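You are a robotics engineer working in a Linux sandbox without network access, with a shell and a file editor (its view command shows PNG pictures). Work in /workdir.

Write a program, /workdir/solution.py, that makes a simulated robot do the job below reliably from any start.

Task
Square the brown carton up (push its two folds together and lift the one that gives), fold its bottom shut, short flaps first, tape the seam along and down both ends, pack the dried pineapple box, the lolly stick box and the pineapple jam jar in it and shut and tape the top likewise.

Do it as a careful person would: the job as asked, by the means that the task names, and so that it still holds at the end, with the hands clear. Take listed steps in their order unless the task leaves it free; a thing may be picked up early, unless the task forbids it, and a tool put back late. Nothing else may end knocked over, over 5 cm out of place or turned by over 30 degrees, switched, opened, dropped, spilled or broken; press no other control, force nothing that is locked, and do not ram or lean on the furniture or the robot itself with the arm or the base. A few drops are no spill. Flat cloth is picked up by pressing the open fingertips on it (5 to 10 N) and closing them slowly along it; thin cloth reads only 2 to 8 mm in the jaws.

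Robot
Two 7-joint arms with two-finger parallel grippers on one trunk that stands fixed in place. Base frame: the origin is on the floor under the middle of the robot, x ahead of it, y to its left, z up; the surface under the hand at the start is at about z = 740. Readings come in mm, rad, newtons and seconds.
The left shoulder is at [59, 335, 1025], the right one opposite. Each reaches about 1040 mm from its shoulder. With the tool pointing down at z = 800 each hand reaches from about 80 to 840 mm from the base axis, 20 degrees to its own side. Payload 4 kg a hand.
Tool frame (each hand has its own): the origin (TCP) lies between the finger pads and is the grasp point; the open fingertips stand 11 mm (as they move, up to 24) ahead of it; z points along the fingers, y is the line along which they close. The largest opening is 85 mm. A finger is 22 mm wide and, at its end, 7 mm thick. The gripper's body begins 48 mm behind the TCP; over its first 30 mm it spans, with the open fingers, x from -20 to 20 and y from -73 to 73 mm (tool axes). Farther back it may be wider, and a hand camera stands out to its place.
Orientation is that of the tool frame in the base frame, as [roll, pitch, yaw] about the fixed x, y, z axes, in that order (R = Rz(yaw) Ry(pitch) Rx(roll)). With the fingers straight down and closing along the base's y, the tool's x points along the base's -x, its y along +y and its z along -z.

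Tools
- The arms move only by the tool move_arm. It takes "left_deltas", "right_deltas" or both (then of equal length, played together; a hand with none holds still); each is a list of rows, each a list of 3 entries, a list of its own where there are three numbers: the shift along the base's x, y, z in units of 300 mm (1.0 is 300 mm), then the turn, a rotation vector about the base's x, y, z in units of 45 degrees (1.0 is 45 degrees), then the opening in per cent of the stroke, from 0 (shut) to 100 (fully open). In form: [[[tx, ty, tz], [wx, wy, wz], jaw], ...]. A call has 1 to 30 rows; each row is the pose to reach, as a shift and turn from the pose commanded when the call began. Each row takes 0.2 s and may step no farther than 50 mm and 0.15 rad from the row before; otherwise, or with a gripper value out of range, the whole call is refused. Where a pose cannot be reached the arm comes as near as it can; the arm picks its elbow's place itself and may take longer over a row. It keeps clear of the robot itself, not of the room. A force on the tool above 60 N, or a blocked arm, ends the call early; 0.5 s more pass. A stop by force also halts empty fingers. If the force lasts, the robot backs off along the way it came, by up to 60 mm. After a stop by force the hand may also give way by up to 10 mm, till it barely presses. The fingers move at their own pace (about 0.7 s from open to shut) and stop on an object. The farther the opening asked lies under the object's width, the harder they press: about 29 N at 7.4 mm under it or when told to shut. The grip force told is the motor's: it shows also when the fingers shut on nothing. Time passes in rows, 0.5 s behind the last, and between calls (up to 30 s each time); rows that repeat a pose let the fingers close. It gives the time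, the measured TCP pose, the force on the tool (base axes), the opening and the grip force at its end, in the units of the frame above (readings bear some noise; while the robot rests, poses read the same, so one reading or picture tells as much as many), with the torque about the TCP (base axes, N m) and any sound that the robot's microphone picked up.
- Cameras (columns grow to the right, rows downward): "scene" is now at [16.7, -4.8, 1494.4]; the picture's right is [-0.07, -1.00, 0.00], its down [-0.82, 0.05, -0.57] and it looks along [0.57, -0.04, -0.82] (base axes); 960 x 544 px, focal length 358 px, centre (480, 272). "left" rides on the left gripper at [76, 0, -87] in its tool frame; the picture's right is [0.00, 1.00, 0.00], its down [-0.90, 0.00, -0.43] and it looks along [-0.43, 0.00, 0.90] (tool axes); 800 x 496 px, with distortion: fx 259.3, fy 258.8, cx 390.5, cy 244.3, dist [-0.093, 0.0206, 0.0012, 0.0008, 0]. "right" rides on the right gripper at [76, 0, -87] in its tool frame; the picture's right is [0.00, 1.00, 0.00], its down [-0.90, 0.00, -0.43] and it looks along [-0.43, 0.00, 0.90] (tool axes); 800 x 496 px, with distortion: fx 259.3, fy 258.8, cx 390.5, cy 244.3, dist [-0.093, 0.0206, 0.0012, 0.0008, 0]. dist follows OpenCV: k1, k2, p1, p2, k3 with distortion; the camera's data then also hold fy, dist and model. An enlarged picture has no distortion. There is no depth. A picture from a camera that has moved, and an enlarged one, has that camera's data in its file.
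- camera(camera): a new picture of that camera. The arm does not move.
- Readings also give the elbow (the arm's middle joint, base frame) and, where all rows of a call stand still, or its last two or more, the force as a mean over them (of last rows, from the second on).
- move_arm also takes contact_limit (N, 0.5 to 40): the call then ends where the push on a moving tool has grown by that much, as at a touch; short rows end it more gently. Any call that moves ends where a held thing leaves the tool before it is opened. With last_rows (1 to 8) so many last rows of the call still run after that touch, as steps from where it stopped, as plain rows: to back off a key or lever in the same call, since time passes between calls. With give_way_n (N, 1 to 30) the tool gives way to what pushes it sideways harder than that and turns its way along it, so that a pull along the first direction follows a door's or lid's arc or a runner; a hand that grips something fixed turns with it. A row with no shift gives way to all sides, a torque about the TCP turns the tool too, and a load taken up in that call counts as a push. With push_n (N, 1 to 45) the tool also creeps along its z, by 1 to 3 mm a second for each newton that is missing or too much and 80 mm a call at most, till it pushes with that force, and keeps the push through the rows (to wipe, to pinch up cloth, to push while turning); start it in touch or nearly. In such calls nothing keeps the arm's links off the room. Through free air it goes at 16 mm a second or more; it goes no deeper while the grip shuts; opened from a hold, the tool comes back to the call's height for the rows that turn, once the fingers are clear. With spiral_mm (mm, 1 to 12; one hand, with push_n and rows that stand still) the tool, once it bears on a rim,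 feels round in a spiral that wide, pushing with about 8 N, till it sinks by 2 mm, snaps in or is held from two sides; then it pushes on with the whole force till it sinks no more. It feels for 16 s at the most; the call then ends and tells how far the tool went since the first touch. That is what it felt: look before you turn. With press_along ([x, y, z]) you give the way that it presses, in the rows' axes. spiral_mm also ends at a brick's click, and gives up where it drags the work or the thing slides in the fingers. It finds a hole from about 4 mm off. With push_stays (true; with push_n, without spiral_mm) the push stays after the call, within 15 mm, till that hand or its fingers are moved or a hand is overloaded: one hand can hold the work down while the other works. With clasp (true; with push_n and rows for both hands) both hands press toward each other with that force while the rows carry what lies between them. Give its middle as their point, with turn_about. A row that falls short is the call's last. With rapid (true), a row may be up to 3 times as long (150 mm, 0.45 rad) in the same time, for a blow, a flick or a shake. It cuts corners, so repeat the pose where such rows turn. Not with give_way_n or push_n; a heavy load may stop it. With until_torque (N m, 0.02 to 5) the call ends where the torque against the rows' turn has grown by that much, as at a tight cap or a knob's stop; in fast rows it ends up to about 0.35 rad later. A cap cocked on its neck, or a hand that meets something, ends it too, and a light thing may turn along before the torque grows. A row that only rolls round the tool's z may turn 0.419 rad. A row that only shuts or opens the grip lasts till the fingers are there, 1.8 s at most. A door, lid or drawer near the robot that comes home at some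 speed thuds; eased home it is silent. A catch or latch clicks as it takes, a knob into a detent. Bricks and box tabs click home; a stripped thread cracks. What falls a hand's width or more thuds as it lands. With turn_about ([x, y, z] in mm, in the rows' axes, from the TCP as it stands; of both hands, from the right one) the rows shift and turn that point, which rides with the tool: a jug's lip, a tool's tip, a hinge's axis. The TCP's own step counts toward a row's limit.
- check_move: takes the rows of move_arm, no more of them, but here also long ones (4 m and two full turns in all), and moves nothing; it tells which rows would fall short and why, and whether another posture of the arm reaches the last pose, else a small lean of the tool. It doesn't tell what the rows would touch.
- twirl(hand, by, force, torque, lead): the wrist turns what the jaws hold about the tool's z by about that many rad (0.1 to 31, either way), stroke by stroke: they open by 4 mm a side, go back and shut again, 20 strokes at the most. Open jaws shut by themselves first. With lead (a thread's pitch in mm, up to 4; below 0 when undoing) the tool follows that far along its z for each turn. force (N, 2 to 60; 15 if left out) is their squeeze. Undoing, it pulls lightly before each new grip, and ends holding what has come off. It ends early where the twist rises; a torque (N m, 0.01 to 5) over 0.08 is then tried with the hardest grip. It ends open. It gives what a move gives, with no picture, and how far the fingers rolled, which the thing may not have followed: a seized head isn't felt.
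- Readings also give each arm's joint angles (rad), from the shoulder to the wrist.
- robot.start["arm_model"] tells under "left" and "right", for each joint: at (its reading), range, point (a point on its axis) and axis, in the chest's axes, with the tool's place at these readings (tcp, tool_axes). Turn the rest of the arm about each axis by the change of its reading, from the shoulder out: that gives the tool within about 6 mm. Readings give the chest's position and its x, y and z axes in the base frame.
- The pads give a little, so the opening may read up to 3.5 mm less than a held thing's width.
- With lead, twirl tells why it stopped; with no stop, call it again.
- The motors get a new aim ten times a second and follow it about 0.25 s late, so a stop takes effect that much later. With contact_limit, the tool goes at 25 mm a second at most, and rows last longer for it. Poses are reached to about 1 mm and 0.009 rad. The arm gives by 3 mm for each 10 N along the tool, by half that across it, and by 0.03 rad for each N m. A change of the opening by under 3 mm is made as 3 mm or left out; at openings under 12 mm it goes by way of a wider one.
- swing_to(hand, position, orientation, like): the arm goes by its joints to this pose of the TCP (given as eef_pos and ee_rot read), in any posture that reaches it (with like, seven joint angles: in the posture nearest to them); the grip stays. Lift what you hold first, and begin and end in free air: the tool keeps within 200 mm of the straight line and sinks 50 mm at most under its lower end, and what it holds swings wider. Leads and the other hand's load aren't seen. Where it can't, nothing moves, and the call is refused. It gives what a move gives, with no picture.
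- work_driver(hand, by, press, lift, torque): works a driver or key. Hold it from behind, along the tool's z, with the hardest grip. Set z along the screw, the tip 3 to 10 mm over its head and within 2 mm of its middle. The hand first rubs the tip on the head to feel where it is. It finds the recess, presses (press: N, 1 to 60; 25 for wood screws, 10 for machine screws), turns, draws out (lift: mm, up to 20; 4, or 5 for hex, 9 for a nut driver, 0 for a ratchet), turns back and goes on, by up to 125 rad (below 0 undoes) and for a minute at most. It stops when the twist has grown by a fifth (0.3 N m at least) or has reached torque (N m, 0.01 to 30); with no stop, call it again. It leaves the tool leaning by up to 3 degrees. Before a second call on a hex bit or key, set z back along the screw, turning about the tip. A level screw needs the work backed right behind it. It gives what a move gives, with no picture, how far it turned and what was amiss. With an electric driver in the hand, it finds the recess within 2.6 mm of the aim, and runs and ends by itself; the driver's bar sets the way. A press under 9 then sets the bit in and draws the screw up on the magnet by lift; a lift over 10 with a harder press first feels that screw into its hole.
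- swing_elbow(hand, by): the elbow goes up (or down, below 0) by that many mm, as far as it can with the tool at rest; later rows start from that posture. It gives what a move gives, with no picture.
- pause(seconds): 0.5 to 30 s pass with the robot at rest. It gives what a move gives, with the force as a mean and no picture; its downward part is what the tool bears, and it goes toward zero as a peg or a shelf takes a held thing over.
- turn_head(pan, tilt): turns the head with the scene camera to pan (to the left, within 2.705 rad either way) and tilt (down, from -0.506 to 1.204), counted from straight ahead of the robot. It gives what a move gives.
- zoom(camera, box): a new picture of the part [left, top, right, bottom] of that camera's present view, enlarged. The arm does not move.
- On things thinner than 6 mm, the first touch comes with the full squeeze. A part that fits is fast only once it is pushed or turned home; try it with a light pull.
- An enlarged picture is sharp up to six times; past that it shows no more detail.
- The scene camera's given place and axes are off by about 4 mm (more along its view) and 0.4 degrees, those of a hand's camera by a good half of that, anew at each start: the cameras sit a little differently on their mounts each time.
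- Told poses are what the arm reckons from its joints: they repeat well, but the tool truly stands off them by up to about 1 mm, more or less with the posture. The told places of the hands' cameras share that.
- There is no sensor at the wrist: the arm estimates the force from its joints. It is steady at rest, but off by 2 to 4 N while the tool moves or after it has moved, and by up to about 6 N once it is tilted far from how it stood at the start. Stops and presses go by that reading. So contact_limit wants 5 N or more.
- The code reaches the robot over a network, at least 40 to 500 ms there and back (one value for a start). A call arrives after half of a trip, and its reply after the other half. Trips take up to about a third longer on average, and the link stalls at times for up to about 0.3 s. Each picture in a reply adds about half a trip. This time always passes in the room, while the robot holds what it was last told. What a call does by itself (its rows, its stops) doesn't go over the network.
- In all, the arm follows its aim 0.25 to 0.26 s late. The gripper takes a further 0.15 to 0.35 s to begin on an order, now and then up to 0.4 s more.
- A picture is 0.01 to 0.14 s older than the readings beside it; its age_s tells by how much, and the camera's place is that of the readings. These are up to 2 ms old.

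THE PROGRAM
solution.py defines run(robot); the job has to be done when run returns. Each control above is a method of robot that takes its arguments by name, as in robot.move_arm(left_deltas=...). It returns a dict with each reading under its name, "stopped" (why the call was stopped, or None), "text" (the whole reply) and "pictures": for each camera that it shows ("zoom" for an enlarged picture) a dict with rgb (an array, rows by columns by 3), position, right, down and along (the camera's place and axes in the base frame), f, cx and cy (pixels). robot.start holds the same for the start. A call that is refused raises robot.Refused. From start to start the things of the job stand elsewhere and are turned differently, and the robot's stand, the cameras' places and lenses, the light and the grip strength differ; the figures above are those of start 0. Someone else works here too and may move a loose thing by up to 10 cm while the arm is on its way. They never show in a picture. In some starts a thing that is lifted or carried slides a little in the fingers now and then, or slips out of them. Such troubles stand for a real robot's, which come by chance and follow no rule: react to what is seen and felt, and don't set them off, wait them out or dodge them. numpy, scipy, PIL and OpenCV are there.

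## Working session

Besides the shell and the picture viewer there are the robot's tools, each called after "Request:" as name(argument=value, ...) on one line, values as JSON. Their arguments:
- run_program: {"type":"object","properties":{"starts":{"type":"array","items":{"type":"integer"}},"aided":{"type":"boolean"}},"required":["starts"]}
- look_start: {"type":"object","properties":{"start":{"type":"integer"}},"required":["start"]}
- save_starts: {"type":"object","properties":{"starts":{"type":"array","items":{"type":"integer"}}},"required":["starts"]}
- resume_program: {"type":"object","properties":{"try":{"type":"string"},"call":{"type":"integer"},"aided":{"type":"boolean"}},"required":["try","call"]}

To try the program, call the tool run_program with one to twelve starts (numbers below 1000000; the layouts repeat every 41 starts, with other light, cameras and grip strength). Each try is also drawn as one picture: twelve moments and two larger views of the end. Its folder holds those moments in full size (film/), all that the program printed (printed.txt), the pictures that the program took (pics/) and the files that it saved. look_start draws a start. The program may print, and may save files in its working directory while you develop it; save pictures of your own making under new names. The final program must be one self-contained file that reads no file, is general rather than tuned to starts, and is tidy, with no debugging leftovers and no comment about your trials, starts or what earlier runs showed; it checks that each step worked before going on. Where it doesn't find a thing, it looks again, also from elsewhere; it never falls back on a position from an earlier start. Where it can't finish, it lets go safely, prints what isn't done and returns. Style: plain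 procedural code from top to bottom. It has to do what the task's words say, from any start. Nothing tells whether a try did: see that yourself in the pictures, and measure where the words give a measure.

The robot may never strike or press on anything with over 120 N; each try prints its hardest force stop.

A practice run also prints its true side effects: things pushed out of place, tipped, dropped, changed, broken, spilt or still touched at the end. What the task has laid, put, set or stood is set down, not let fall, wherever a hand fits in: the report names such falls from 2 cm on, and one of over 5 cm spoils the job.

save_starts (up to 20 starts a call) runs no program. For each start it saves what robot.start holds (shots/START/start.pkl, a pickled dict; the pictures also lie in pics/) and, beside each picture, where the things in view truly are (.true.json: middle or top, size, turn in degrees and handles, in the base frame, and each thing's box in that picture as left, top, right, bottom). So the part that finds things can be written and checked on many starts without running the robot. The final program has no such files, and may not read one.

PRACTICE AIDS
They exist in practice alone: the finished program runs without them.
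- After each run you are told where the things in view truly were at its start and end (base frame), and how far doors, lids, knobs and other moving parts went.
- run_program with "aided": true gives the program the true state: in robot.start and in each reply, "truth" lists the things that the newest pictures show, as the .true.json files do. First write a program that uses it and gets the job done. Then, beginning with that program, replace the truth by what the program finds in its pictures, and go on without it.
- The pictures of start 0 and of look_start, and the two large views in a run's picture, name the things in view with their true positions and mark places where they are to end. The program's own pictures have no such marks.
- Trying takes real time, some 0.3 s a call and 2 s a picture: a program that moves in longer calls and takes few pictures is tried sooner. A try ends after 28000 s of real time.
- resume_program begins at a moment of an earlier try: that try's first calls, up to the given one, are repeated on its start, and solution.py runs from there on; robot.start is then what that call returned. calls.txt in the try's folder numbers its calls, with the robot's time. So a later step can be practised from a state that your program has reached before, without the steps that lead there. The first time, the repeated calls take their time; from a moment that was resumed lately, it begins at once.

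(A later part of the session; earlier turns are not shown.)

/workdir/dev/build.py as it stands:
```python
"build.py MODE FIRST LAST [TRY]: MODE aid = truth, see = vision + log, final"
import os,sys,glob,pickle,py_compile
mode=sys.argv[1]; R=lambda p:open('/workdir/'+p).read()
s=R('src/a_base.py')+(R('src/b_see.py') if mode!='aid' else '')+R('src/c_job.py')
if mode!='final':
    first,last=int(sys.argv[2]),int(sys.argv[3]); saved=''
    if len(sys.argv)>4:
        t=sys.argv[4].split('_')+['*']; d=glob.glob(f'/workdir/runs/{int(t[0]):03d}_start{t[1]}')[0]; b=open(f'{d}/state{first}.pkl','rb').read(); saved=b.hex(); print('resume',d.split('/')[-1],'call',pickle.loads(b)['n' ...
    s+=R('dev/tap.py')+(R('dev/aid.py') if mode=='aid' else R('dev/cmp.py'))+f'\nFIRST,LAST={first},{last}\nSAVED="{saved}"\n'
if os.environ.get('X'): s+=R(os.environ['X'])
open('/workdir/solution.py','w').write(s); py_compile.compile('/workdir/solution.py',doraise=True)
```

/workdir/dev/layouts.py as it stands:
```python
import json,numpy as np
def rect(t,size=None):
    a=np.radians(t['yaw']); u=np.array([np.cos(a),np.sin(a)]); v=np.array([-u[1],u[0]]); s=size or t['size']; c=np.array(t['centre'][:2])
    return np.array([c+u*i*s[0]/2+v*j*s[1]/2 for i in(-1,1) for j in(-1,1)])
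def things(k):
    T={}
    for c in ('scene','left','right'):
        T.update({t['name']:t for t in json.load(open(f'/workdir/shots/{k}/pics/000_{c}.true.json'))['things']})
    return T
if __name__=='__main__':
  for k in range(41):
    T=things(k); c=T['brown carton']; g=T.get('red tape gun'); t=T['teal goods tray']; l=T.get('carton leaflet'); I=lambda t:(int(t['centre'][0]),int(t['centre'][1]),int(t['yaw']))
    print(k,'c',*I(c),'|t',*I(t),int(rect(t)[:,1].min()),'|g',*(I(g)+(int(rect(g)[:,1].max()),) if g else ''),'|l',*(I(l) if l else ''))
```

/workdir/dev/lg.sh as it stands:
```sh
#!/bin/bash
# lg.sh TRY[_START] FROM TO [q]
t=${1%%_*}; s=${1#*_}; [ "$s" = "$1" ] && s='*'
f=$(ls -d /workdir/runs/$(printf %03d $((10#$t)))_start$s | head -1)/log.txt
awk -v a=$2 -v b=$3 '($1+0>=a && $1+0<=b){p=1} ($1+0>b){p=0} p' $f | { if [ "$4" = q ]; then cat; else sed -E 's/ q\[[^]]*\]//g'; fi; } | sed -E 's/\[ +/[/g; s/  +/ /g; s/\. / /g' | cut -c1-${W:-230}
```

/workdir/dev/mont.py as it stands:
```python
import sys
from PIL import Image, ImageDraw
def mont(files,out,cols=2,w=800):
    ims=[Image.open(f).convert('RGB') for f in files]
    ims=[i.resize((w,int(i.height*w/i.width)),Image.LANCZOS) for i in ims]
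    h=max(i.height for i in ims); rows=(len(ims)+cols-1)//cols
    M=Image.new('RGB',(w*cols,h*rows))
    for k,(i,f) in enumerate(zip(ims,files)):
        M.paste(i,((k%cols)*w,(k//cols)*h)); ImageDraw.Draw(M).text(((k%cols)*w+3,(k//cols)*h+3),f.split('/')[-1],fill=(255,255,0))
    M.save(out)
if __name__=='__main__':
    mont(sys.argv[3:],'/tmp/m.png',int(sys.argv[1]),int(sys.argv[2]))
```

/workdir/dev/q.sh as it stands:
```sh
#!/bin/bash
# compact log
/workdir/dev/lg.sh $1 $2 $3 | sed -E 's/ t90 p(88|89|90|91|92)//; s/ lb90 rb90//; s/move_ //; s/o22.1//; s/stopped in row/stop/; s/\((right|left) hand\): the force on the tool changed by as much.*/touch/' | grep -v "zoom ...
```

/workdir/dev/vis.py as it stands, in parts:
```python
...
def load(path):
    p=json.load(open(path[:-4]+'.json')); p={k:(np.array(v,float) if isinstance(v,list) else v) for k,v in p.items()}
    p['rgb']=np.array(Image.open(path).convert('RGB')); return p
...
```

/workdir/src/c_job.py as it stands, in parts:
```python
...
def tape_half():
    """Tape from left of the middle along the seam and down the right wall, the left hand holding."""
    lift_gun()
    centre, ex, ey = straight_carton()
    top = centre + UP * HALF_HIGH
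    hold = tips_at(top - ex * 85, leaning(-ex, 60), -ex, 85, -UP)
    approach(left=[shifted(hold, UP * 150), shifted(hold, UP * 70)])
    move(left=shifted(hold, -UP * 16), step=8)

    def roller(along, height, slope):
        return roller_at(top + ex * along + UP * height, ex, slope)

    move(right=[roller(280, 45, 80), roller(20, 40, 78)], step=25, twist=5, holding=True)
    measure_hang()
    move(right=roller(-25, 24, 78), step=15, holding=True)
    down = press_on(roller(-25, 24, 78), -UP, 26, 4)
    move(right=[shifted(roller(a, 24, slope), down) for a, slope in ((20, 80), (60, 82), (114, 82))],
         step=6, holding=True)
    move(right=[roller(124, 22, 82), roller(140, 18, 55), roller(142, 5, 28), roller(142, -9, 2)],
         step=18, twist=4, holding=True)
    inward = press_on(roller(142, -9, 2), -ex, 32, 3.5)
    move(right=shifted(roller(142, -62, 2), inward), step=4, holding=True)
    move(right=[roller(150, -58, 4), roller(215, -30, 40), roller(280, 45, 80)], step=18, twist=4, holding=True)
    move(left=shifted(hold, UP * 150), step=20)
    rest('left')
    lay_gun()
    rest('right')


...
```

Request:
resume_program(try="042_start40", call=74, aided=true)

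```text
start 40: the program ran to its end; ended at 532 s after 120 calls; force stops 0; side effects: none; picture: runs/049_start40/film.png
truly, at the start (base frame, mm): brown carton middle [392.0, -122.0, 742.0], turned -51.0 degrees; dried pineapple box middle [513.0, 178.0, 764.0], turned 63.0 degrees; brown carton inside top [359.0, -148.0, 823.0], turned -51.0 degrees; lolly stick box middle [589.0, 140.0, 759.0], turned 63.0 degrees; pineapple jam jar middle [442.0, 214.0, 774.0], turned 63.0 degrees; brown carton back wall middle [491.0, -247.0, 751.0], turned to 178.0 degrees (shut 90.0, open 0.0); brown carton back bottom flap middle [422.0, -302.0, 751.0], turned to 0.0 degrees (shut 90.0, open 0.0); teal goods tray middle [518.0, 176.0, 745.0], turned 63.0 degrees; brown carton back top flap middle [561.0, -191.0, 751.0], turned to 0.0 degrees (shut 90.0, open 0.0); brown carton left top flap middle [439.0, -45.0, 748.0], turned to 0.0 degrees (shut 90.0, open 0.0); brown carton front bottom flap middle [322.0, -177.0, 742.0], turned to 0.0 degrees (shut 90.0, open 0.0); carton leaflet middle [764.0, -257.0, 873.0], turned -77.0 degrees; brown carton left wall middle [373.0, -98.0, 748.0], turned to 2.0 degrees (shut 90.0, open 0.0); brown carton left bottom flap middle [306.0, -151.0, 748.0], turned to 0.0 degrees (shut 90.0, open 0.0); brown carton front top flap middle [461.0, -66.0, 742.0], turned to 0.0 degrees (shut 90.0, open 0.0); red tape gun middle [432.0, -537.0, 769.0], turned 24.0 degrees
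truly, at the end (base frame, mm): brown carton middle [348.0, -201.0, 790.0], turned 90.0 degrees; dried pineapple box middle [513.0, 178.0, 764.0], turned 63.0 degrees; brown carton inside top [430.0, -201.0, 748.0], turned 90.0 degrees; lolly stick box middle [589.0, 140.0, 759.0], turned 63.0 degrees; pineapple jam jar middle [442.0, 214.0, 774.0], turned 63.0 degrees; brown carton left top flap middle [430.0, -311.0, 875.0], turned to -0.0 degrees (shut 90.0, open 0.0); brown carton left wall middle [430.0, -311.0, 790.0], turned to 88.7 degrees (shut 90.0, open 0.0); brown carton back top flap middle [511.0, -198.0, 879.0], turned to 0.5 degrees (shut 90.0, open 0.0); brown carton front top flap middle [348.0, -201.0, 879.0], turned to 0.3 degrees (shut 90.0, open 0.0); red tape gun middle [437.0, -600.0, 769.0], turned 0.0 degrees; brown carton left bottom flap middle [429.0, -271.0, 746.0], turned to 89.9 degrees (shut 90.0, open 0.0); brown carton back wall middle [511.0, -198.0, 790.0], turned to 91.3 degrees (shut 90.0, open 0.0); brown carton right top flap middle [429.0, -88.0, 875.0], turned to -0.0 degrees (shut 90.0, open 0.0); brown carton back bottom flap middle [471.0, -198.0, 742.0], turned to 90.2 degrees (shut 90.0, open 0.0); brown carton front bottom flap middle [388.0, -201.0, 742.0], turned to 90.2 degrees (shut 90.0, open 0.0)
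truly, parts that move: brown carton back wall turns from 90 (shut) to 0 (open) degrees: 178 at the start, 91.3 to 178 on the way, 91.3 at the end; brown carton back bottom flap turns from 90 (shut) to 0 (open) degrees: 0 at the start, 0 to 90.3 on the way, 90.2 at the end; brown carton back top flap turns from 90 (shut) to 0 (open) degrees: 0 at the start, -0.9 to 2 on the way, 0.5 at the end; brown carton left top flap turns from 90 (shut) to 0 (open) degrees: 0 at the start, 0 to 0 on the way, -0 at the end; brown carton front bottom flap turns from 90 (shut) to 0 (open) degrees: 0 at the start, 0 to 90.3 on the way, 90.2 at the end; brown carton left wall turns from 90 (shut) to 0 (open) degrees: 2 at the start, 2 to 88.7 on the way, 88.7 at the end; brown carton left bottom flap turns from 90 (shut) to 0 (open) degrees: 0 at the start, 0 to 90 on the way, 89.9 at the end; brown carton front top flap turns from 90 (shut) to 0 (open) degrees: 0 at the start, -0.1 to 1.8 on the way, 0.3 at the end
== 5 tape_half  call 74 t221 C[ 431. -200.  869.] y-90 t90 p89 bb52 fb52 lb88 rb88
hang 105.3 [-125.4  -17.3   -5.8] -0.6 True 36.9
hang 116.7 [-124.6  -16.2  -10. ] 0.4 True 36.8
hang 116.7 [-124.6  -16.3  -10.1] 0.1 True 37.1
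== 6 spin  call 112 t319 C[ 430.  -198.5  869. ] y-89 t90 p89 bb90 fb90 lb90 rb90
== 7 tape_half  call 132 t375 C[ 429.  -198.5  869. ] y90 t90 p89 bb90 fb90 lb90 rb90
hang 106.2 [-125.8  -16.4   -6.8] 0.2 True 36.4
hang 114.3 [-125.9  -16.6   -9.3] -0.3 True 36.9
hang 115.1 [-125.6  -15.6  -10.5] 0.1 True 36.8
== 8 tip_over [180] call 172 t473 C[ 428.  -198.5  869. ] y90 t90 p89 bb90 fb90 lb90 rb90
== 9 tip_over [270] call 183 t503 C[ 428.  -229.5  823.5] y90 t0 p89 bb90 fb90 lb90 rb90
== end 194 531.9 C[ 429.5 -199.5  790. ] y90 t90 p89 bb90 fb90 lb90 rb90
```

```bash
cd /workdir; dev/q.sh 49 92 195 "press_on|tape_half:6(0[5-9]|1[0-4])|tip_over" | sed 's/bb90 fb90//'; python3 dev/mont.py 3 426 $(ls runs/049_start40/pics/*zoom.png | tail -9)
```

```text
96 t265 tape_half:605 C[431 -200 869.] y-90  |r [421 -198 1210] F[-2 -2 -4] /37
97 t268 press_on:583 C[431 -200 869.] y-90  |r [420 -198 1198] F[0 1 0] /37 heard: rip stop 13 touch
98 t270 press_on:585 C[431 -200 869.] y-90  |l [432 -112 932] F[-4 4 26] o86.1/2 |r [421 -198 1197] F[0 0 7] /37
99 t274 tape_half:607 C[431.5 -200 869 ] y-90  |r [421 -318 1194] F[-1 -2 -4] /37 heard: rip, rip, rip, rip
100 t280 tape_half:609 C[431.5 -200 869 ] y-90  |r [421 -607 953] F[-1 0 -2] /36
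101 t284 press_on:583 C[431 -200 869.] y-89  |r [422 -589 952] F[-1 -1 -3] /36 heard: rip stop 16 touch
102 t285 press_on:585 C[431.5 -200 869 ] y-89  |l [433 -112 933] F[-2 6 27] o85.5/2 |r [420 -589 953] F[-1 -6 -2] /37
103 t289 tape_half:612 C[431.5 -200 869 ] y-89  |r [420 -589 900] F[0 -6 -2] /37 heard: rip, rip
104 t294 tape_half:613 C[431 -200 869.] y-89  |r [420 -493 1233] F[0 1 -4] /37 heard: snap
105 t296 tape_half:614 C[430 -198.5 869 ] y-89  |l [431 -112 1083] F[-4 1 -2] o85.3/0
154 t416 tape_half:605 C[430 -198.5 869 ] y90  |r [418 -196 1213] F[-2 0 -4] /36
155 t418 press_on:583 C[429.5 -198.5 869 ] y90  |r [417 -196 1206] F[1 -1 -4] /37 stop 6 touch
156 t419 press_on:585 C[430 -199 869.] y90  |l [431 -110 933] F[-4 5 25] o85.5/1 |r [419 -195 1202] F[0 0 -6] /38
157 t421 press_on:583 C[429.5 -199 869 ] y90  |r [420 -194 1198] F[-1 0 -4] /37 heard: rip stop 5 touch
158 t422 press_on:585 C[430 -199 869.] y90  |l [431 -110 932] F[-2 6 26] o85.5/1 |r [418 -195 1198] F[0 0 4] /37
159 t428 tape_half:607 C[430 -199 869.] y90  |r [418 -316 1195] F[0 -2 -3] /37 heard: rip, rip, rip
160 t434 tape_half:609 C[430 -199 869.] y90  |r [419 -606 953] F[-1 -2 -2] /37
161 t438 press_on:583 C[429.5 -199 869 ] y90  |r [419 -589 953] F[-1 0 -4] /36 heard: rip stop 16 touch
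162 t439 press_on:585 C[430 -199 869.] y90  |l [431 -110 933] F[-4 8 27] o85.5/1 |r [418 -589 954] F[-1 -9 -3] /37
163 t443 tape_half:612 C[430 -199 869.] y90  |r [418 -590 901] F[-1 -7 -3] /37 heard: rip, rip
164 t448 tape_half:613 C[430 -199 869.] y90  |r [419 -491 1234] F[-1 -1 -4] /37 heard: snap
165 t450 tape_half:614 C[428 -198.5 869 ] y90  |l [429 -110 1083] F[-2 -1 -2] o85.3/0
== 8 tip_over [180] call 172 t473 C[428 -198.5 869 ] y90 
174 t481 tip_over:467 C[428 -198.5 869 ] y90  |l [420 -47 926] F[-2 -1 0] o60.3/0 |r [426 -356 922] F[0 0 1] o60.3/0
175 t484 tip_over:468 C[428 -198.5 869 ] y90  |l [420 -46 877] F[-3 0 -2] o60.3/0 |r [426 -356 871] F[0 -1 1] o60.3/0
176 t486 tip_over:470 C[429 -199.5 869 ] y90  |l [420 -66 876] F[-1 4 -2] o60.3/1 |r [426 -335 871] F[1 -2 -2] o60.8/1
177 t487 tip_over:472 C[430 -199 869.] y91  |l [421 -66 876] F[-2 9 0] o60.3/1 |r [428 -334 871] F[0 -11 0] o61.1/2
178 t494 tip_over:478 C[430 -228.5 843.5] y90 t3 p89  |l [437 -96 852] F[-2 10 -1] o60.8/2 |r [432 -364 845] F[2 -12 1] o61.1/2
179 t496 tip_over:478 C[430 -230 823.5] y91 t0 p89  |l [438 -97 831] F[-2 10 0] o60.8/2 |r [432 -365 825] F[0 -10 3] o61.6/0
180 t497 tip_over:480 C[428 -229.5 823.5] y90 t0 p89  |l [437 -80 836] F[-2 0 -2] o60.3/0 |r [432 -381 830] F[0 0 0] o58.8/0
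181 t499 tip_over:481 C[428 -229.5 823.5] y90 t0 p89  |l [436 -51 976] F[-1 2 0] o60.3/0 |r [432 -412 970] F[1 -3 0] o58.8/0
== 9 tip_over [270] call 183 t503 C[428 -229.5 823.5] y90 t0 p89 
185 t511 tip_over:467 C[428 -229.5 823.5] y90 t0 p89  |l [403 -79 880] F[-2 0 -2] o60.3/0 |r [408 -387 876] F[0 -1 0] o58.8/0
186 t514 tip_over:468 C[428 -229.5 823.5] y90 t0 p89  |l [402 -79 831] F[0 0 -2] o60.3/0 |r [408 -387 826] F[-2 -2 0] o58.8/0
187 t516 tip_over:470 C[429 -230.5 823.5] y90 t0 p89  |l [404 -98 831] F[0 3 0] o60.3/1 |r [408 -366 825] F[-1 -3 2] o58.8/1
188 t517 tip_over:472 C[430 -229 823.5] y90 t0 p89  |l [404 -96 831] F[0 9 0] o60.8/2 |r [409 -364 825] F[-2 -11 3] o59.3/3
189 t524 tip_over:478 C[430 -200.5 806 ] y90 t87 p89  |l [437 -68 832] F[-2 11 -2] o60.8/2 |r [431 -336 827] F[-1 -12 1] o59.3/2
190 t525 tip_over:478 C[430.5 -199.5 790 ] y90  |l [439 -67 815] F[-2 13 2] o61.1/3 |r [432 -335 810] F[0 -12 5] o59.5/3
191 t526 tip_over:480 C[429.5 -199.5 790 ] y90  |l [437 -51 820] F[-3 0 -1] o60.3/0 |r [432 -352 814] F[2 -1 1] o58.8/0
192 t528 tip_over:481 C[429.5 -199.5 790 ] y90  |l [437 -21 960] F[-3 1 -1] o60.3/0 |r [432 -381 954] F[0 -3 2] o58.8/0
```

View /tmp/m.png

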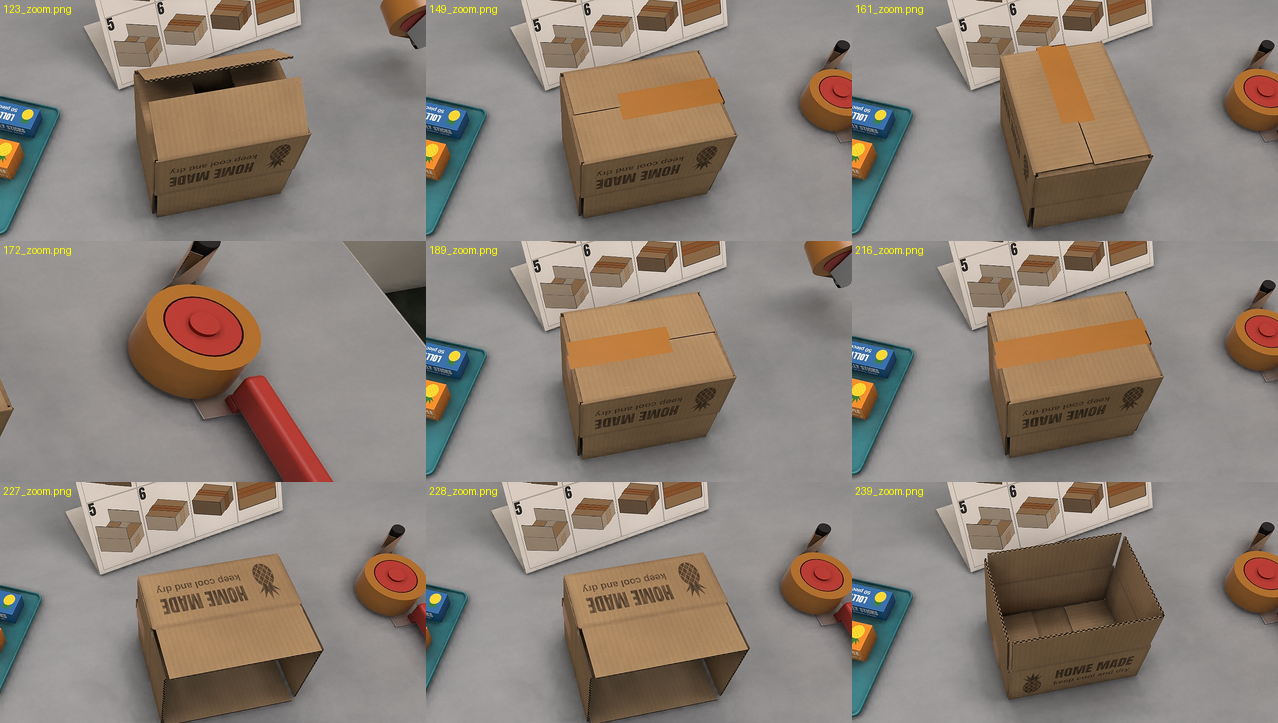

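```bash
cd /workdir && python3 dev/build.py aid 10 17 49_40
```

```text
resume 049_start40 call 194
```

Request:
resume_program(try="049_start40", call=194, aided=true)

```text
start 40: the program ran to its end; ended at 1005 s after 177 calls; force stops 0; side effects: none; picture: runs/050_start40/film.png
truly, at the start (base frame, mm): brown carton middle [392.0, -122.0, 742.0], turned -51.0 degrees; dried pineapple box middle [513.0, 178.0, 764.0], turned 63.0 degrees; brown carton inside top [359.0, -148.0, 823.0], turned -51.0 degrees; lolly stick box middle [589.0, 140.0, 759.0], turned 63.0 degrees; pineapple jam jar middle [442.0, 214.0, 774.0], turned 63.0 degrees; brown carton back wall middle [491.0, -247.0, 751.0], turned to 178.0 degrees (shut 90.0, open 0.0); brown carton back bottom flap middle [422.0, -302.0, 751.0], turned to 0.0 degrees (shut 90.0, open 0.0); teal goods tray middle [518.0, 176.0, 745.0], turned 63.0 degrees; brown carton back top flap middle [561.0, -191.0, 751.0], turned to 0.0 degrees (shut 90.0, open 0.0); brown carton left top flap middle [439.0, -45.0, 748.0], turned to 0.0 degrees (shut 90.0, open 0.0); brown carton front bottom flap middle [322.0, -177.0, 742.0], turned to 0.0 degrees (shut 90.0, open 0.0); carton leaflet middle [764.0, -257.0, 873.0], turned -77.0 degrees; brown carton left wall middle [373.0, -98.0, 748.0], turned to 2.0 degrees (shut 90.0, open 0.0); brown carton left bottom flap middle [306.0, -151.0, 748.0], turned to 0.0 degrees (shut 90.0, open 0.0); brown carton front top flap middle [461.0, -66.0, 742.0], turned to 0.0 degrees (shut 90.0, open 0.0); red tape gun middle [432.0, -537.0, 769.0], turned 24.0 degrees
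truly, at the end (base frame, mm): brown carton middle [511.0, -199.0, 790.0], turned -90.0 degrees; pineapple jam jar middle [429.0, -140.0, 777.0], turned -117.0 degrees; brown carton right top flap middle [428.0, -271.0, 834.0], turned to 90.0 degrees (shut 90.0, open 0.0); brown carton right wall middle [429.0, -312.0, 790.0], turned to 88.7 degrees (shut 90.0, open 0.0); red tape gun middle [431.0, -536.0, 769.0], turned 24.0 degrees; brown carton front top flap middle [470.0, -198.0, 838.0], turned to 90.3 degrees (shut 90.0, open 0.0); brown carton back top flap middle [388.0, -202.0, 838.0], turned to 90.3 degrees (shut 90.0, open 0.0); brown carton back wall middle [347.0, -201.0, 790.0], turned to 91.3 degrees (shut 90.0, open 0.0); brown carton left top flap middle [430.0, -129.0, 834.0], turned to 90.0 degrees (shut 90.0, open 0.0); brown carton back bottom flap middle [388.0, -202.0, 742.0], turned to 90.0 degrees (shut 90.0, open 0.0)
truly, parts that move: brown carton back wall turns from 90 (shut) to 0 (open) degrees: 178 at the start, 91.3 to 178 on the way, 91.3 at the end; brown carton back bottom flap turns from 90 (shut) to 0 (open) degrees: 0 at the start, 0 to 90.3 on the way, 90 at the end; brown carton back top flap turns from 90 (shut) to 0 (open) degrees: 0 at the start, -0.9 to 90.3 on the way, 90.3 at the end; brown carton left top flap turns from 90 (shut) to 0 (open) degrees: 0 at the start, 0 to 94.1 on the way, 90 at the end; brown carton front bottom flap turns from 90 (shut) to 0 (open) degrees: 0 at the start, 0 to 90.3 on the way, 90 at the end; brown carton left wall turns from 90 (shut) to 0 (open) degrees: 2 at the start, 2 to 88.7 on the way, 88.7 at the end; brown carton left bottom flap turns from 90 (shut) to 0 (open) degrees: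 0 at the start, 0 to 90 on the way, 89.7 at the end; brown carton front top flap turns from 90 (shut) to 0 (open) degrees: 0 at the start, -0.1 to 90.4 on the way, 90.3 at the end
== 10 pack ['dried pineapple box'] call 194 t532 C[ 429.5 -199.5  790. ] y90 t90 p89 bb90 fb90 lb90 rb90
== 11 pack ['lolly stick box'] call 210 t575 C[ 429.5 -199.5  790. ] y90 t90 p89 bb90 fb90 lb90 rb90
== 12 pack ['pineapple jam jar'] call 225 t614 C[ 429.5 -199.5  790. ] y90 t90 p89 bb90 fb90 lb90 rb90
== 13 shut_end  call 243 t662 C[ 429.5 -199.5  790. ] y90 t90 p89 bb90 fb90 lb90 rb90
== 14 tape_half  call 263 t740 C[ 429.5 -199.5  790. ] y90 t90 p89 bb90 bt52 fb90 ft52 lb90 lt88 rb90 rt88
hang 105.3 [-125.1  -16.6   -6.1] -0.1 True 36.6
hang 115.3 [-124.4  -17.    -9.6] -0.4 True 36.7
hang 116.1 [-124.5  -16.3  -10.6] 0.3 True 37.2
== 15 spin  call 301 t835 C[ 430.  -199.5  790. ] y90 t90 p89 bb90 bt90 fb90 ft90 lb90 lt90 rb90 rt90
== 16 tape_half  call 321 t891 C[ 429.  -199.5  790. ] y-90 t90 p89 bb90 bt90 fb90 ft90 lb90 lt90 rb90 rt90
hang 105.4 [-124.5  -17.4   -7.1] -0.5 True 36.6
hang 114.8 [-123.9  -16.2   -9.8] 0.2 True 36.5
hang 115.0 [-124.1  -17.1   -9.5] -0.2 True 36.4
== 17 put_gun_back  call 359 t987 C[ 429. -200.  790.] y-90 t90 p89 bb90 bt90 fb90 ft90 lb90 lt90 rb90 rt90
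== end 371 1004.7 C[ 429. -200.  790.] y-90 t90 p89 bb90 bt90 fb90 ft90 lb90 lt90 rb90 rt90
```

```bash
cd /workdir; dev/q.sh 50 195 371 "pack|rip|snap" | sed -E 's/C\[.*(rb90|rt90|y90)//' | cut -c1-130; python3 - <<'EOF'
import json,glob
for f in sorted(glob.glob('/workdir/runs/050_start40/t2[1-4]*.json')):
    t=json.load(open(f)); 
    if 'find_carton' in str(t['where']): print(f[-8:],[(x['name'][:5],x['centre'],x['yaw'],x['tilt']) for x in t['truth'] if x['name'].split()[-1] in('box','jar')])
EOF
```

```text
199 t541 pack:640  bb90 fb90 |l [498 151 842] F[-2 0 0] o68.4/0
200 t544 pack:641  bb90 fb90 |l [498 151 782] F[-1 0 0] o68.4/0
201 t546 pack:643  bb90 fb90 |l [498 151 782] F[-1 0 0] o51.2/14
202 t549 pack:647  bb90 fb90 |l [498 151 978] F[-2 -1 -2] o51.2/14
204 t553 pack:651  bb90 fb90 |l [428 -190 979] F[-1 0 -1] o51.2/14
205 t560 pack:652  bb90 fb90 |l [428 -190 830] F[0 -1 0] o51.2/14
206 t561 pack:652  bb90 fb90 |l [428 -190 806] F[-2 0 0] o51.2/14
207 t566 pack:655  bb90 fb90 |l [430 -190 784] F[-1 0 -2] o51.2/13 stop 19 touch
208 t567 pack:656  bb90 fb90 |l [429 -190 784] F[-2 0 -1] o61.6/0
209 t570 pack:657  bb90 fb90 |l [429 -191 974] F[-1 -1 -1] o61.6/0
== 11 pack ['lolly stick box'] call 210 t575  bb90 fb90
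215 t584 pack:640  bb90 fb90 |l [574 113 833] F[-1 0 -2] o61.6/0
216 t587 pack:641  bb90 fb90 |l [574 114 774] F[-1 0 0] o61.6/0
217 t589 pack:643  bb90 fb90 |l [574 114 774] F[-1 0 0] o44.5/15
218 t591 pack:647  bb90 fb90 |l [574 113 970] F[0 0 -2] o44.5/14
220 t595 pack:651  bb90 fb90 |l [429 -190 970] F[-2 0 0] o44.5/14
221 t601 pack:652  bb90 fb90 |l [429 -189 838] F[0 0 0] o44.5/14
222 t606 pack:655  bb90 fb90 |l [429 -190 816] F[-2 -1 0] o44.5/14 stop 19 touch
223 t607 pack:656  bb90 fb90 |l [430 -190 817] F[-2 -2 -1] o54.9/0
224 t609 pack:657  bb90 fb90 |l [428 -190 1007] F[-1 0 0] o54.9/0
== 12 pack ['pineapple jam jar'] call 225 t614  bb90 fb90
230 t622 pack:640  bb90 fb90 |l [442 222 849] F[-2 0 0] o68.9/0
231 t626 pack:641  bb90 fb90 |l [442 222 789] F[-2 -1 0] o68.9/0
232 t627 pack:643  bb90 fb90 |l [442 222 789] F[-2 -1 0] o51.2/19
233 t630 pack:647  bb90 fb90 |l [442 221 984] F[-1 0 -3] o51.2/19
235 t636 pack:651  bb90 fb90 |l [429 -252 984] F[-1 0 -2] o51.2/19
236 t642 pack:652  bb90 fb90 |l [429 -251 837] F[-1 1 -2] o51.2/19
237 t644 pack:652  bb90 fb90 |l [430 -251 812] F[-2 -1 0] o51.2/19
238 t649 pack:655  bb90 fb90 |l [430 -251 792] F[-1 -1 0] o51.2/19 stop 19 touch
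239 t650 pack:656  bb90 fb90 |l [430 -251 792] F[-1 -2 0] o61.9/0
240 t653 pack:657  bb90 fb90 |l [429 -251 982] F[-1 -2 -1] o61.9/0
286 t784 press_on:583  |r [419 -198 1119] F[-1 -1 0] /37 heard: rip stop 12 touch
288 t790 tape_half:607  |r [419 -317 1116] F[0 -2 -3] /37 heard: rip, rip, rip
290 t800 press_on:583  |r [419 -589 873] F[-1 -2 -4] /37 heard: rip stop 16 touch
292 t805 tape_half:612  |r [418 -590 822] F[0 -8 -1] /37 heard: rip, rip, snap, rip
293 t811 tape_half:613  |r [418 -492 1154] F[-1 -2 -6] /37 heard: snap
345 t938 press_on:585  |l [429 -112 854] F[-3 6 28] o85.5/1 |r [420 -198 1118] F[0 -2 6] /36 heard: rip
346 t944 tape_half:607  |r [420 -317 1115] F[-2 -2 -4] /37 heard: rip, rip, rip
348 t953 press_on:583  |r [420 -589 873] F[0 -4 -3] /37 heard: rip stop 14 touch
350 t958 tape_half:612  |r [420 -589 820] F[-2 -6 -3] /36 heard: rip, rip, snap, rip
351 t963 tape_half:613  |r [419 -493 1153] F[-1 -2 -3] /37 heard: snap
211.json [('dried', [429.0, -158.0, 767.0], 90.0, 0), ('lolly', [589.0, 140.0, 759.0], 63.0, 0), ('pinea', [442.0, 214.0, 774.0], 63.0, 0)]
219.json [('dried', [429.0, -158.0, 767.0], 90.0, 0), ('lolly', [588.0, 140.0, 955.0], 63.0, 0), ('pinea', [442.0, 214.0, 774.0], 63.0, 0)]
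226.json [('dried', [429.0, -158.0, 767.0], 90.0, 0), ('lolly', [429.0, -157.0, 802.0], 90.0, 0), ('pinea', [442.0, 214.0, 774.0], 63.0, 0)]
234.json [('dried', [429.0, -158.0, 767.0], 90.0, 0), ('lolly', [429.0, -157.0, 802.0], 90.0, 0), ('pinea', [442.0, 213.0, 969.0], 63.0, 0)]
244.json [('dried', [429.0, -158.0, 767.0], 90.0, 0), ('lolly', [429.0, -157.0, 802.0], 90.0, 0), ('pinea', [430.0, -260.0, 777.0], 63.0, 0)]
```

View /workdir/runs/050_start40/film.png

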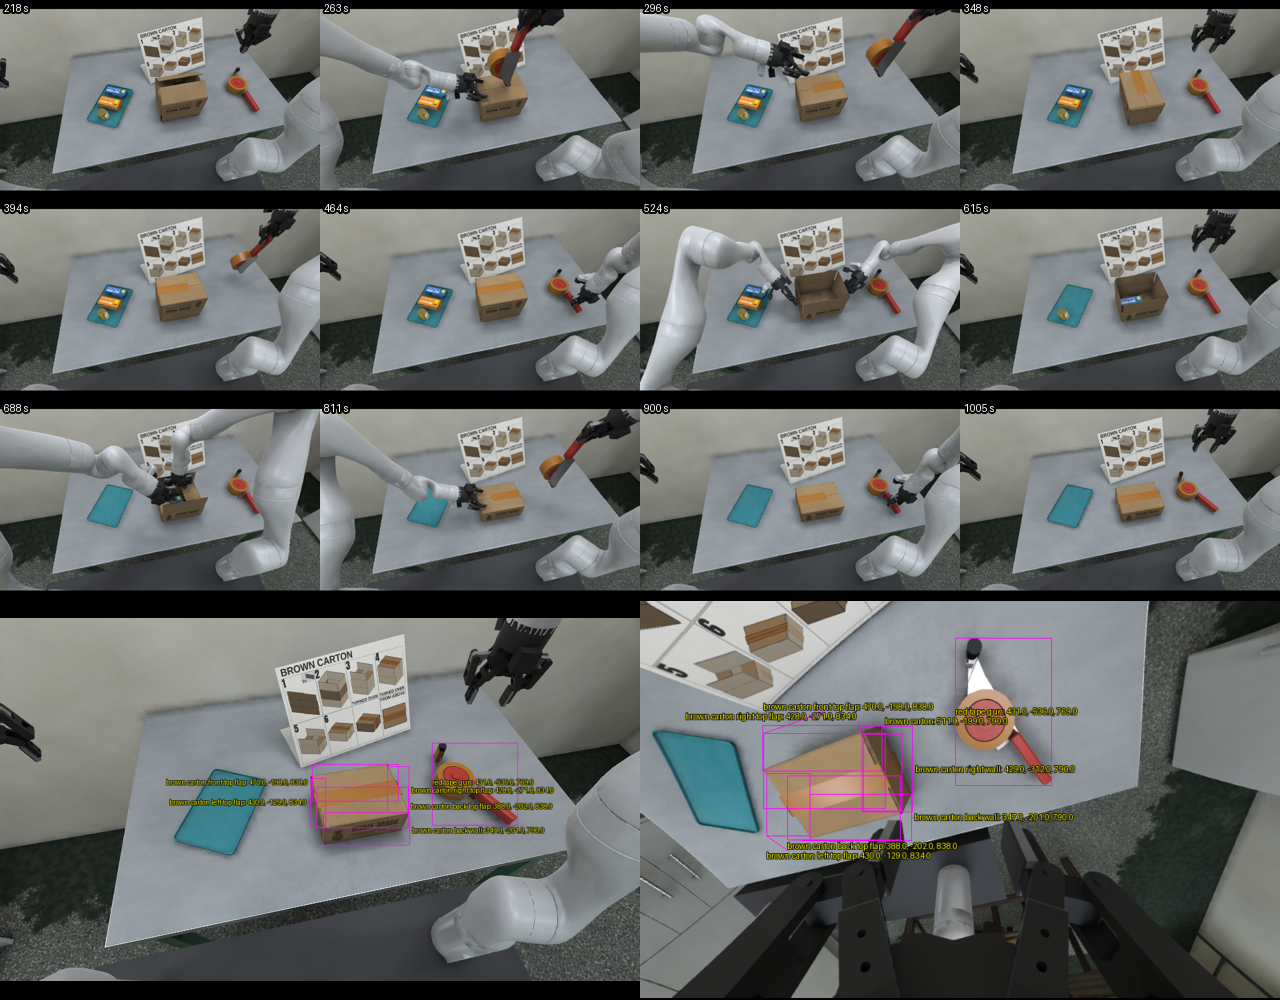

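```bash
cd /workdir && sed -i 's/roller(142, -62, 2)/roller(142, -56, 2)/; s/roller(150, -58, 4)/roller(150, -54, 4)/' src/c_job.py && cat dev/vis.py && ls shots/3 shots/3/pics && python3 - <<'EOF'
from PIL import Image
ims=[Image.open(f'/workdir/shots/{k}/pics/000_scene.png').crop((180,60,900,480)).resize((320,187)) for k in range(0,44)]
W=Image.new('RGB',(320*6,187*8))
for i,m in enumerate(ims): W.paste(m,(i%6*320,i//6*187))
W.save('/tmp/m.png')
EOF
```

```text
import numpy as np, json, cv2
from PIL import Image
def load(path):
    p=json.load(open(path[:-4]+'.json')); p={k:(np.array(v,float) if isinstance(v,list) else v) for k,v in p.items()}
    p['rgb']=np.array(Image.open(path).convert('RGB')); return p
def project(p,P):
    P=np.asarray(P,float)-p['position']
    z=P@p['along']; z=np.where(z>1,z,np.nan); x=P@p['right']/z; y=P@p['down']/z
    if 'dist' in p:
        k1,k2,p1,p2,k3=p['dist']; r=x*x+y*y; g=1+r*(k1+r*(k2+r*k3))
        x,y=x*g+2*p1*x*y+p2*(r+2*x*x), y*g+p1*(r+2*y*y)+2*p2*x*y
    return np.stack([p['cx']+p['f']*x,p['cy']+p.get('fy',p['f'])*y],-1)
def ray(p,uv):
    uv=np.asarray(uv,float); xd=(uv[...,0]-p['cx'])/p['f']; yd=(uv[...,1]-p['cy'])/p.get('fy',p['f']); x,y=xd,yd
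    if 'dist' in p:
        k1,k2,p1,p2,k3=p['dist']
        for _ in range(30):
            r=x*x+y*y; g=1+r*(k1+r*(k2+r*k3))
            x,y=(xd-2*p1*x*y-p2*(r+2*x*x))/g,(yd-p1*(r+2*y*y)-2*p2*x*y)/g
    return x[...,None]*p['right']+y[...,None]*p['down']+p['along']
def hit(p,uv,z):
    d=ray(p,uv); return p['position']+d*((z-p['position'][2])/d[...,2])[...,None]
def ortho(p,o,ex,ey,xr,yr,s):
    xs=np.arange(xr[0],xr[1],s); ys=np.arange(yr[0],yr[1],s)
    P=np.asarray(o,float)+xs[None,:,None]*np.asarray(ex,float)+ys[:,None,None]*np.asarray(ey,float)
    uv=np.nan_to_num(project(p,P),nan=-9).astype(np.float32)
    return cv2.remap(p['rgb'],uv[...,0],uv[...,1],cv2.INTER_CUBIC)
def grid(im,xr,yr,s,d=20):
    im=im.copy()
    for x in range(int(np.ceil(xr[0]/d)*d),int(xr[1]),d):
        c=int(round((x-xr[0])/s)); im[::3,c]=(0,255,255); cv2.putText(im,str(x),(c+2,10),0,0.35,(255,255,0))
    for y in range(int(np.ceil(yr[0]/d)*d),int(yr[1]),d):
        c=int(round((y-yr[0])/s)); im[c,::3]=(0,255,255); cv2.putText(im,str(y),(2,c-2),0,0.35,(255,255,0))
    return im
shots/3:
pics
start.pkl

shots/3/pics:
000_left.json
000_left.png
000_left.true.json
000_right.json
000_right.png
000_right.true.json
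000_scene.json
000_scene.png
000_scene.true.json
```

View /tmp/m.png

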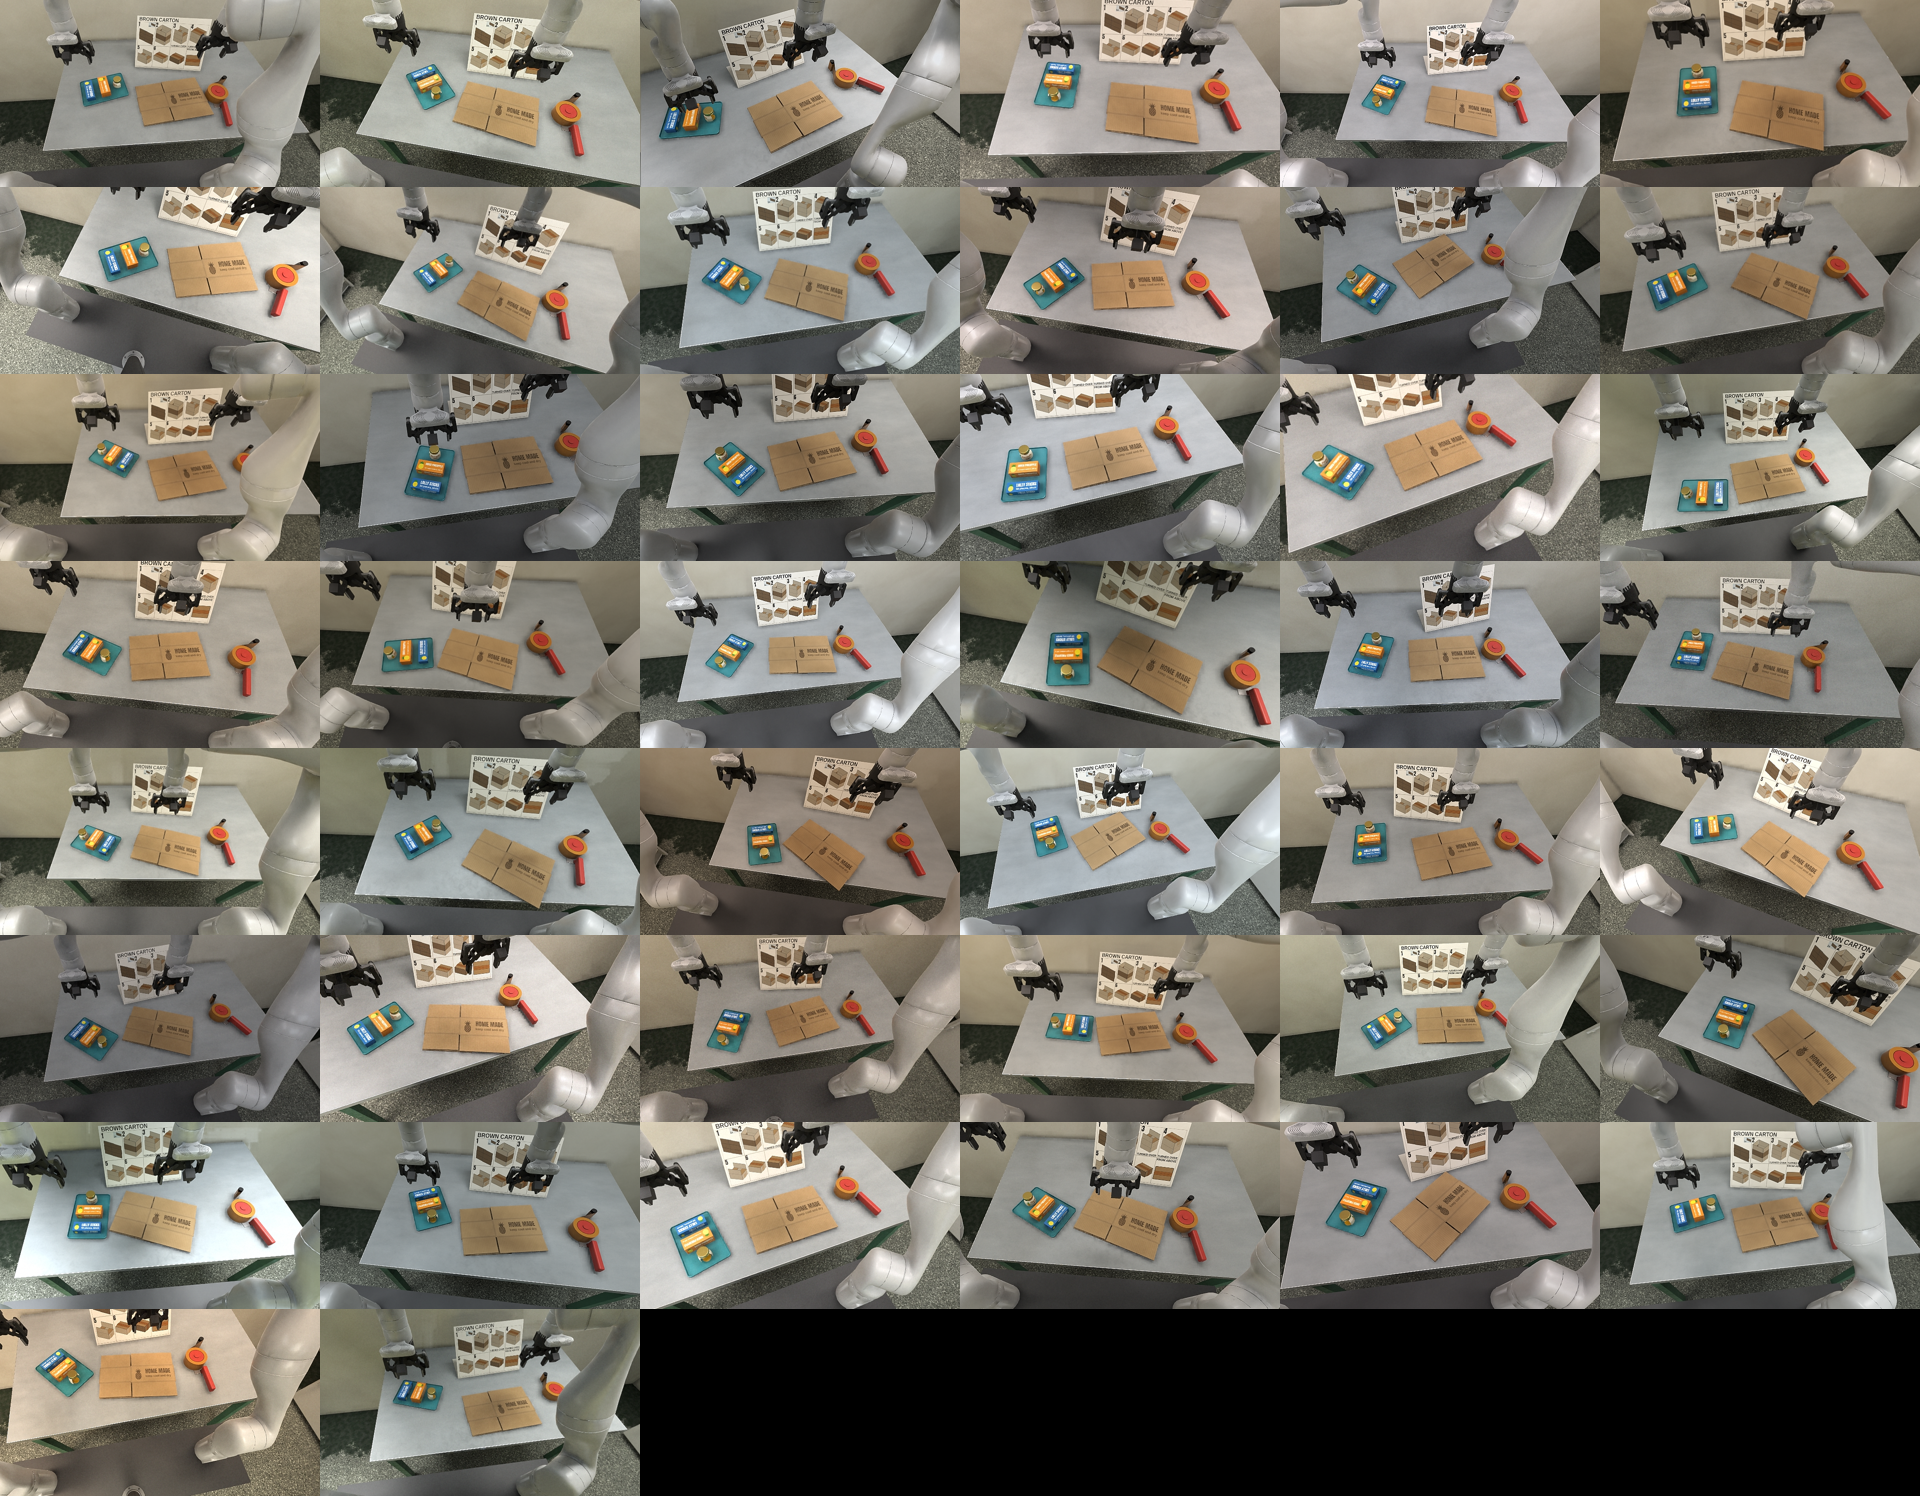

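```bash
cd /workdir && python3 - <<'EOF'
import sys,pickle,numpy as np
sys.path.insert(0,'dev')
from layouts import things,rect
R={}
for k in range(41):
    T=things(k); s=pickle.load(open(f'shots/{k}/start.pkl','rb'))
    R.setdefault('f',[]).append([s['pictures']['scene']['f'],*s['pictures']['scene']['position'],s['pictures']['left']['f'],s['pictures']['right']['f']])
    for n,t in T.items():
        if 'flap' in n or 'wall' in n or 'inside' in n: continue
        r=rect(t); R.setdefault(n,[]).append([*t['centre'][:2],t['yaw'],r[:,0].min(),r[:,0].max(),r[:,1].min(),r[:,1].max()])
np.set_printoptions(precision=0,suppress=True)
for n,v in R.items(): v=np.array(v); print(n,len(v),v.min(0),v.max(0))
print([ (k,int(things(k)['teal goods tray']['yaw'])) for k in range(41)])
print(s['pictures']['left'].keys(), s['pictures']['left']['dist'])
EOF
cat runs/050_start40/pics/$(ls runs/050_start40/pics | grep zoom.json | tail -1)
```

```text
f 41 [ 324.   -2.  -32. 1479.  259.  259.] [ 444.   19.   26. 1501.  259.  259.]
brown carton 41 [ 383. -242. -127.  285.  443. -357. -130.] [ 542.   -2.  -51.  469.  615. -120.  116.]
dried pineapple box 41 [ 337.   41. -166.  274.  400.  -24.  106.] [626. 321. 161. 596. 678. 269. 373.]
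lolly stick box 41 [ 326.   18. -166.  261.  373.  -13.   48.] [667. 395. 161. 636. 702. 345. 445.]
pineapple jam jar 41 [ 285.   -6. -166.  253.  317.  -41.   29.] [706. 347. 161. 678. 734. 312. 382.]
teal goods tray 41 [ 337.   43. -166.  220.  442.  -88.  170.] [621. 325. 161. 485. 757. 168. 482.]
red tape gun 32 [ 386. -650.  -16.  225.  547. -743. -580.] [ 549. -377.   32.  385.  713. -465. -282.]
carton leaflet 36 [ 759. -329. -104.  619.  856. -545. -113.] [ 863.  -52.  -77.  764.  981. -273.  169.]
[(0, -166), (1, 130), (2, 161), (3, 82), (4, 69), (5, -89), (6, -143), (7, -125), (8, 141), (9, 50), (10, -46), (11, -160), (12, -30), (13, -109), (14, -46), (15, -99), (16, -48), (17, -7), (18, 159), (19, 9), (20, 56), (21, 104), (22, -105), (23, -94), (24, -24), (25, -144), (26, 105), (27, 101), (28, -86), (29, -151), (30, 142), (31, -158), (32, 68), (33, -4), (34, -152), (35, 92), (36, -95), (37, 113), (38, 103), (39, -28), (40, 63)]
dict_keys(['position', 'right', 'down', 'along', 'f', 'cx', 'cy', 'fy', 'dist', 'model', 'age_s', 'rgb']) [-0.  0.  0.  0.  0.]
{"position": [13.0, -14.1, 1491.6], "right": [-0.2003, -0.9797, 0.0], "down": [-0.8242, 0.1685, -0.5407], "along": [0.5297, -0.1083, -0.8412], "f": 2031.7, "cx": -498.3, "cy": 370.3, "age_s": 0.033}
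```

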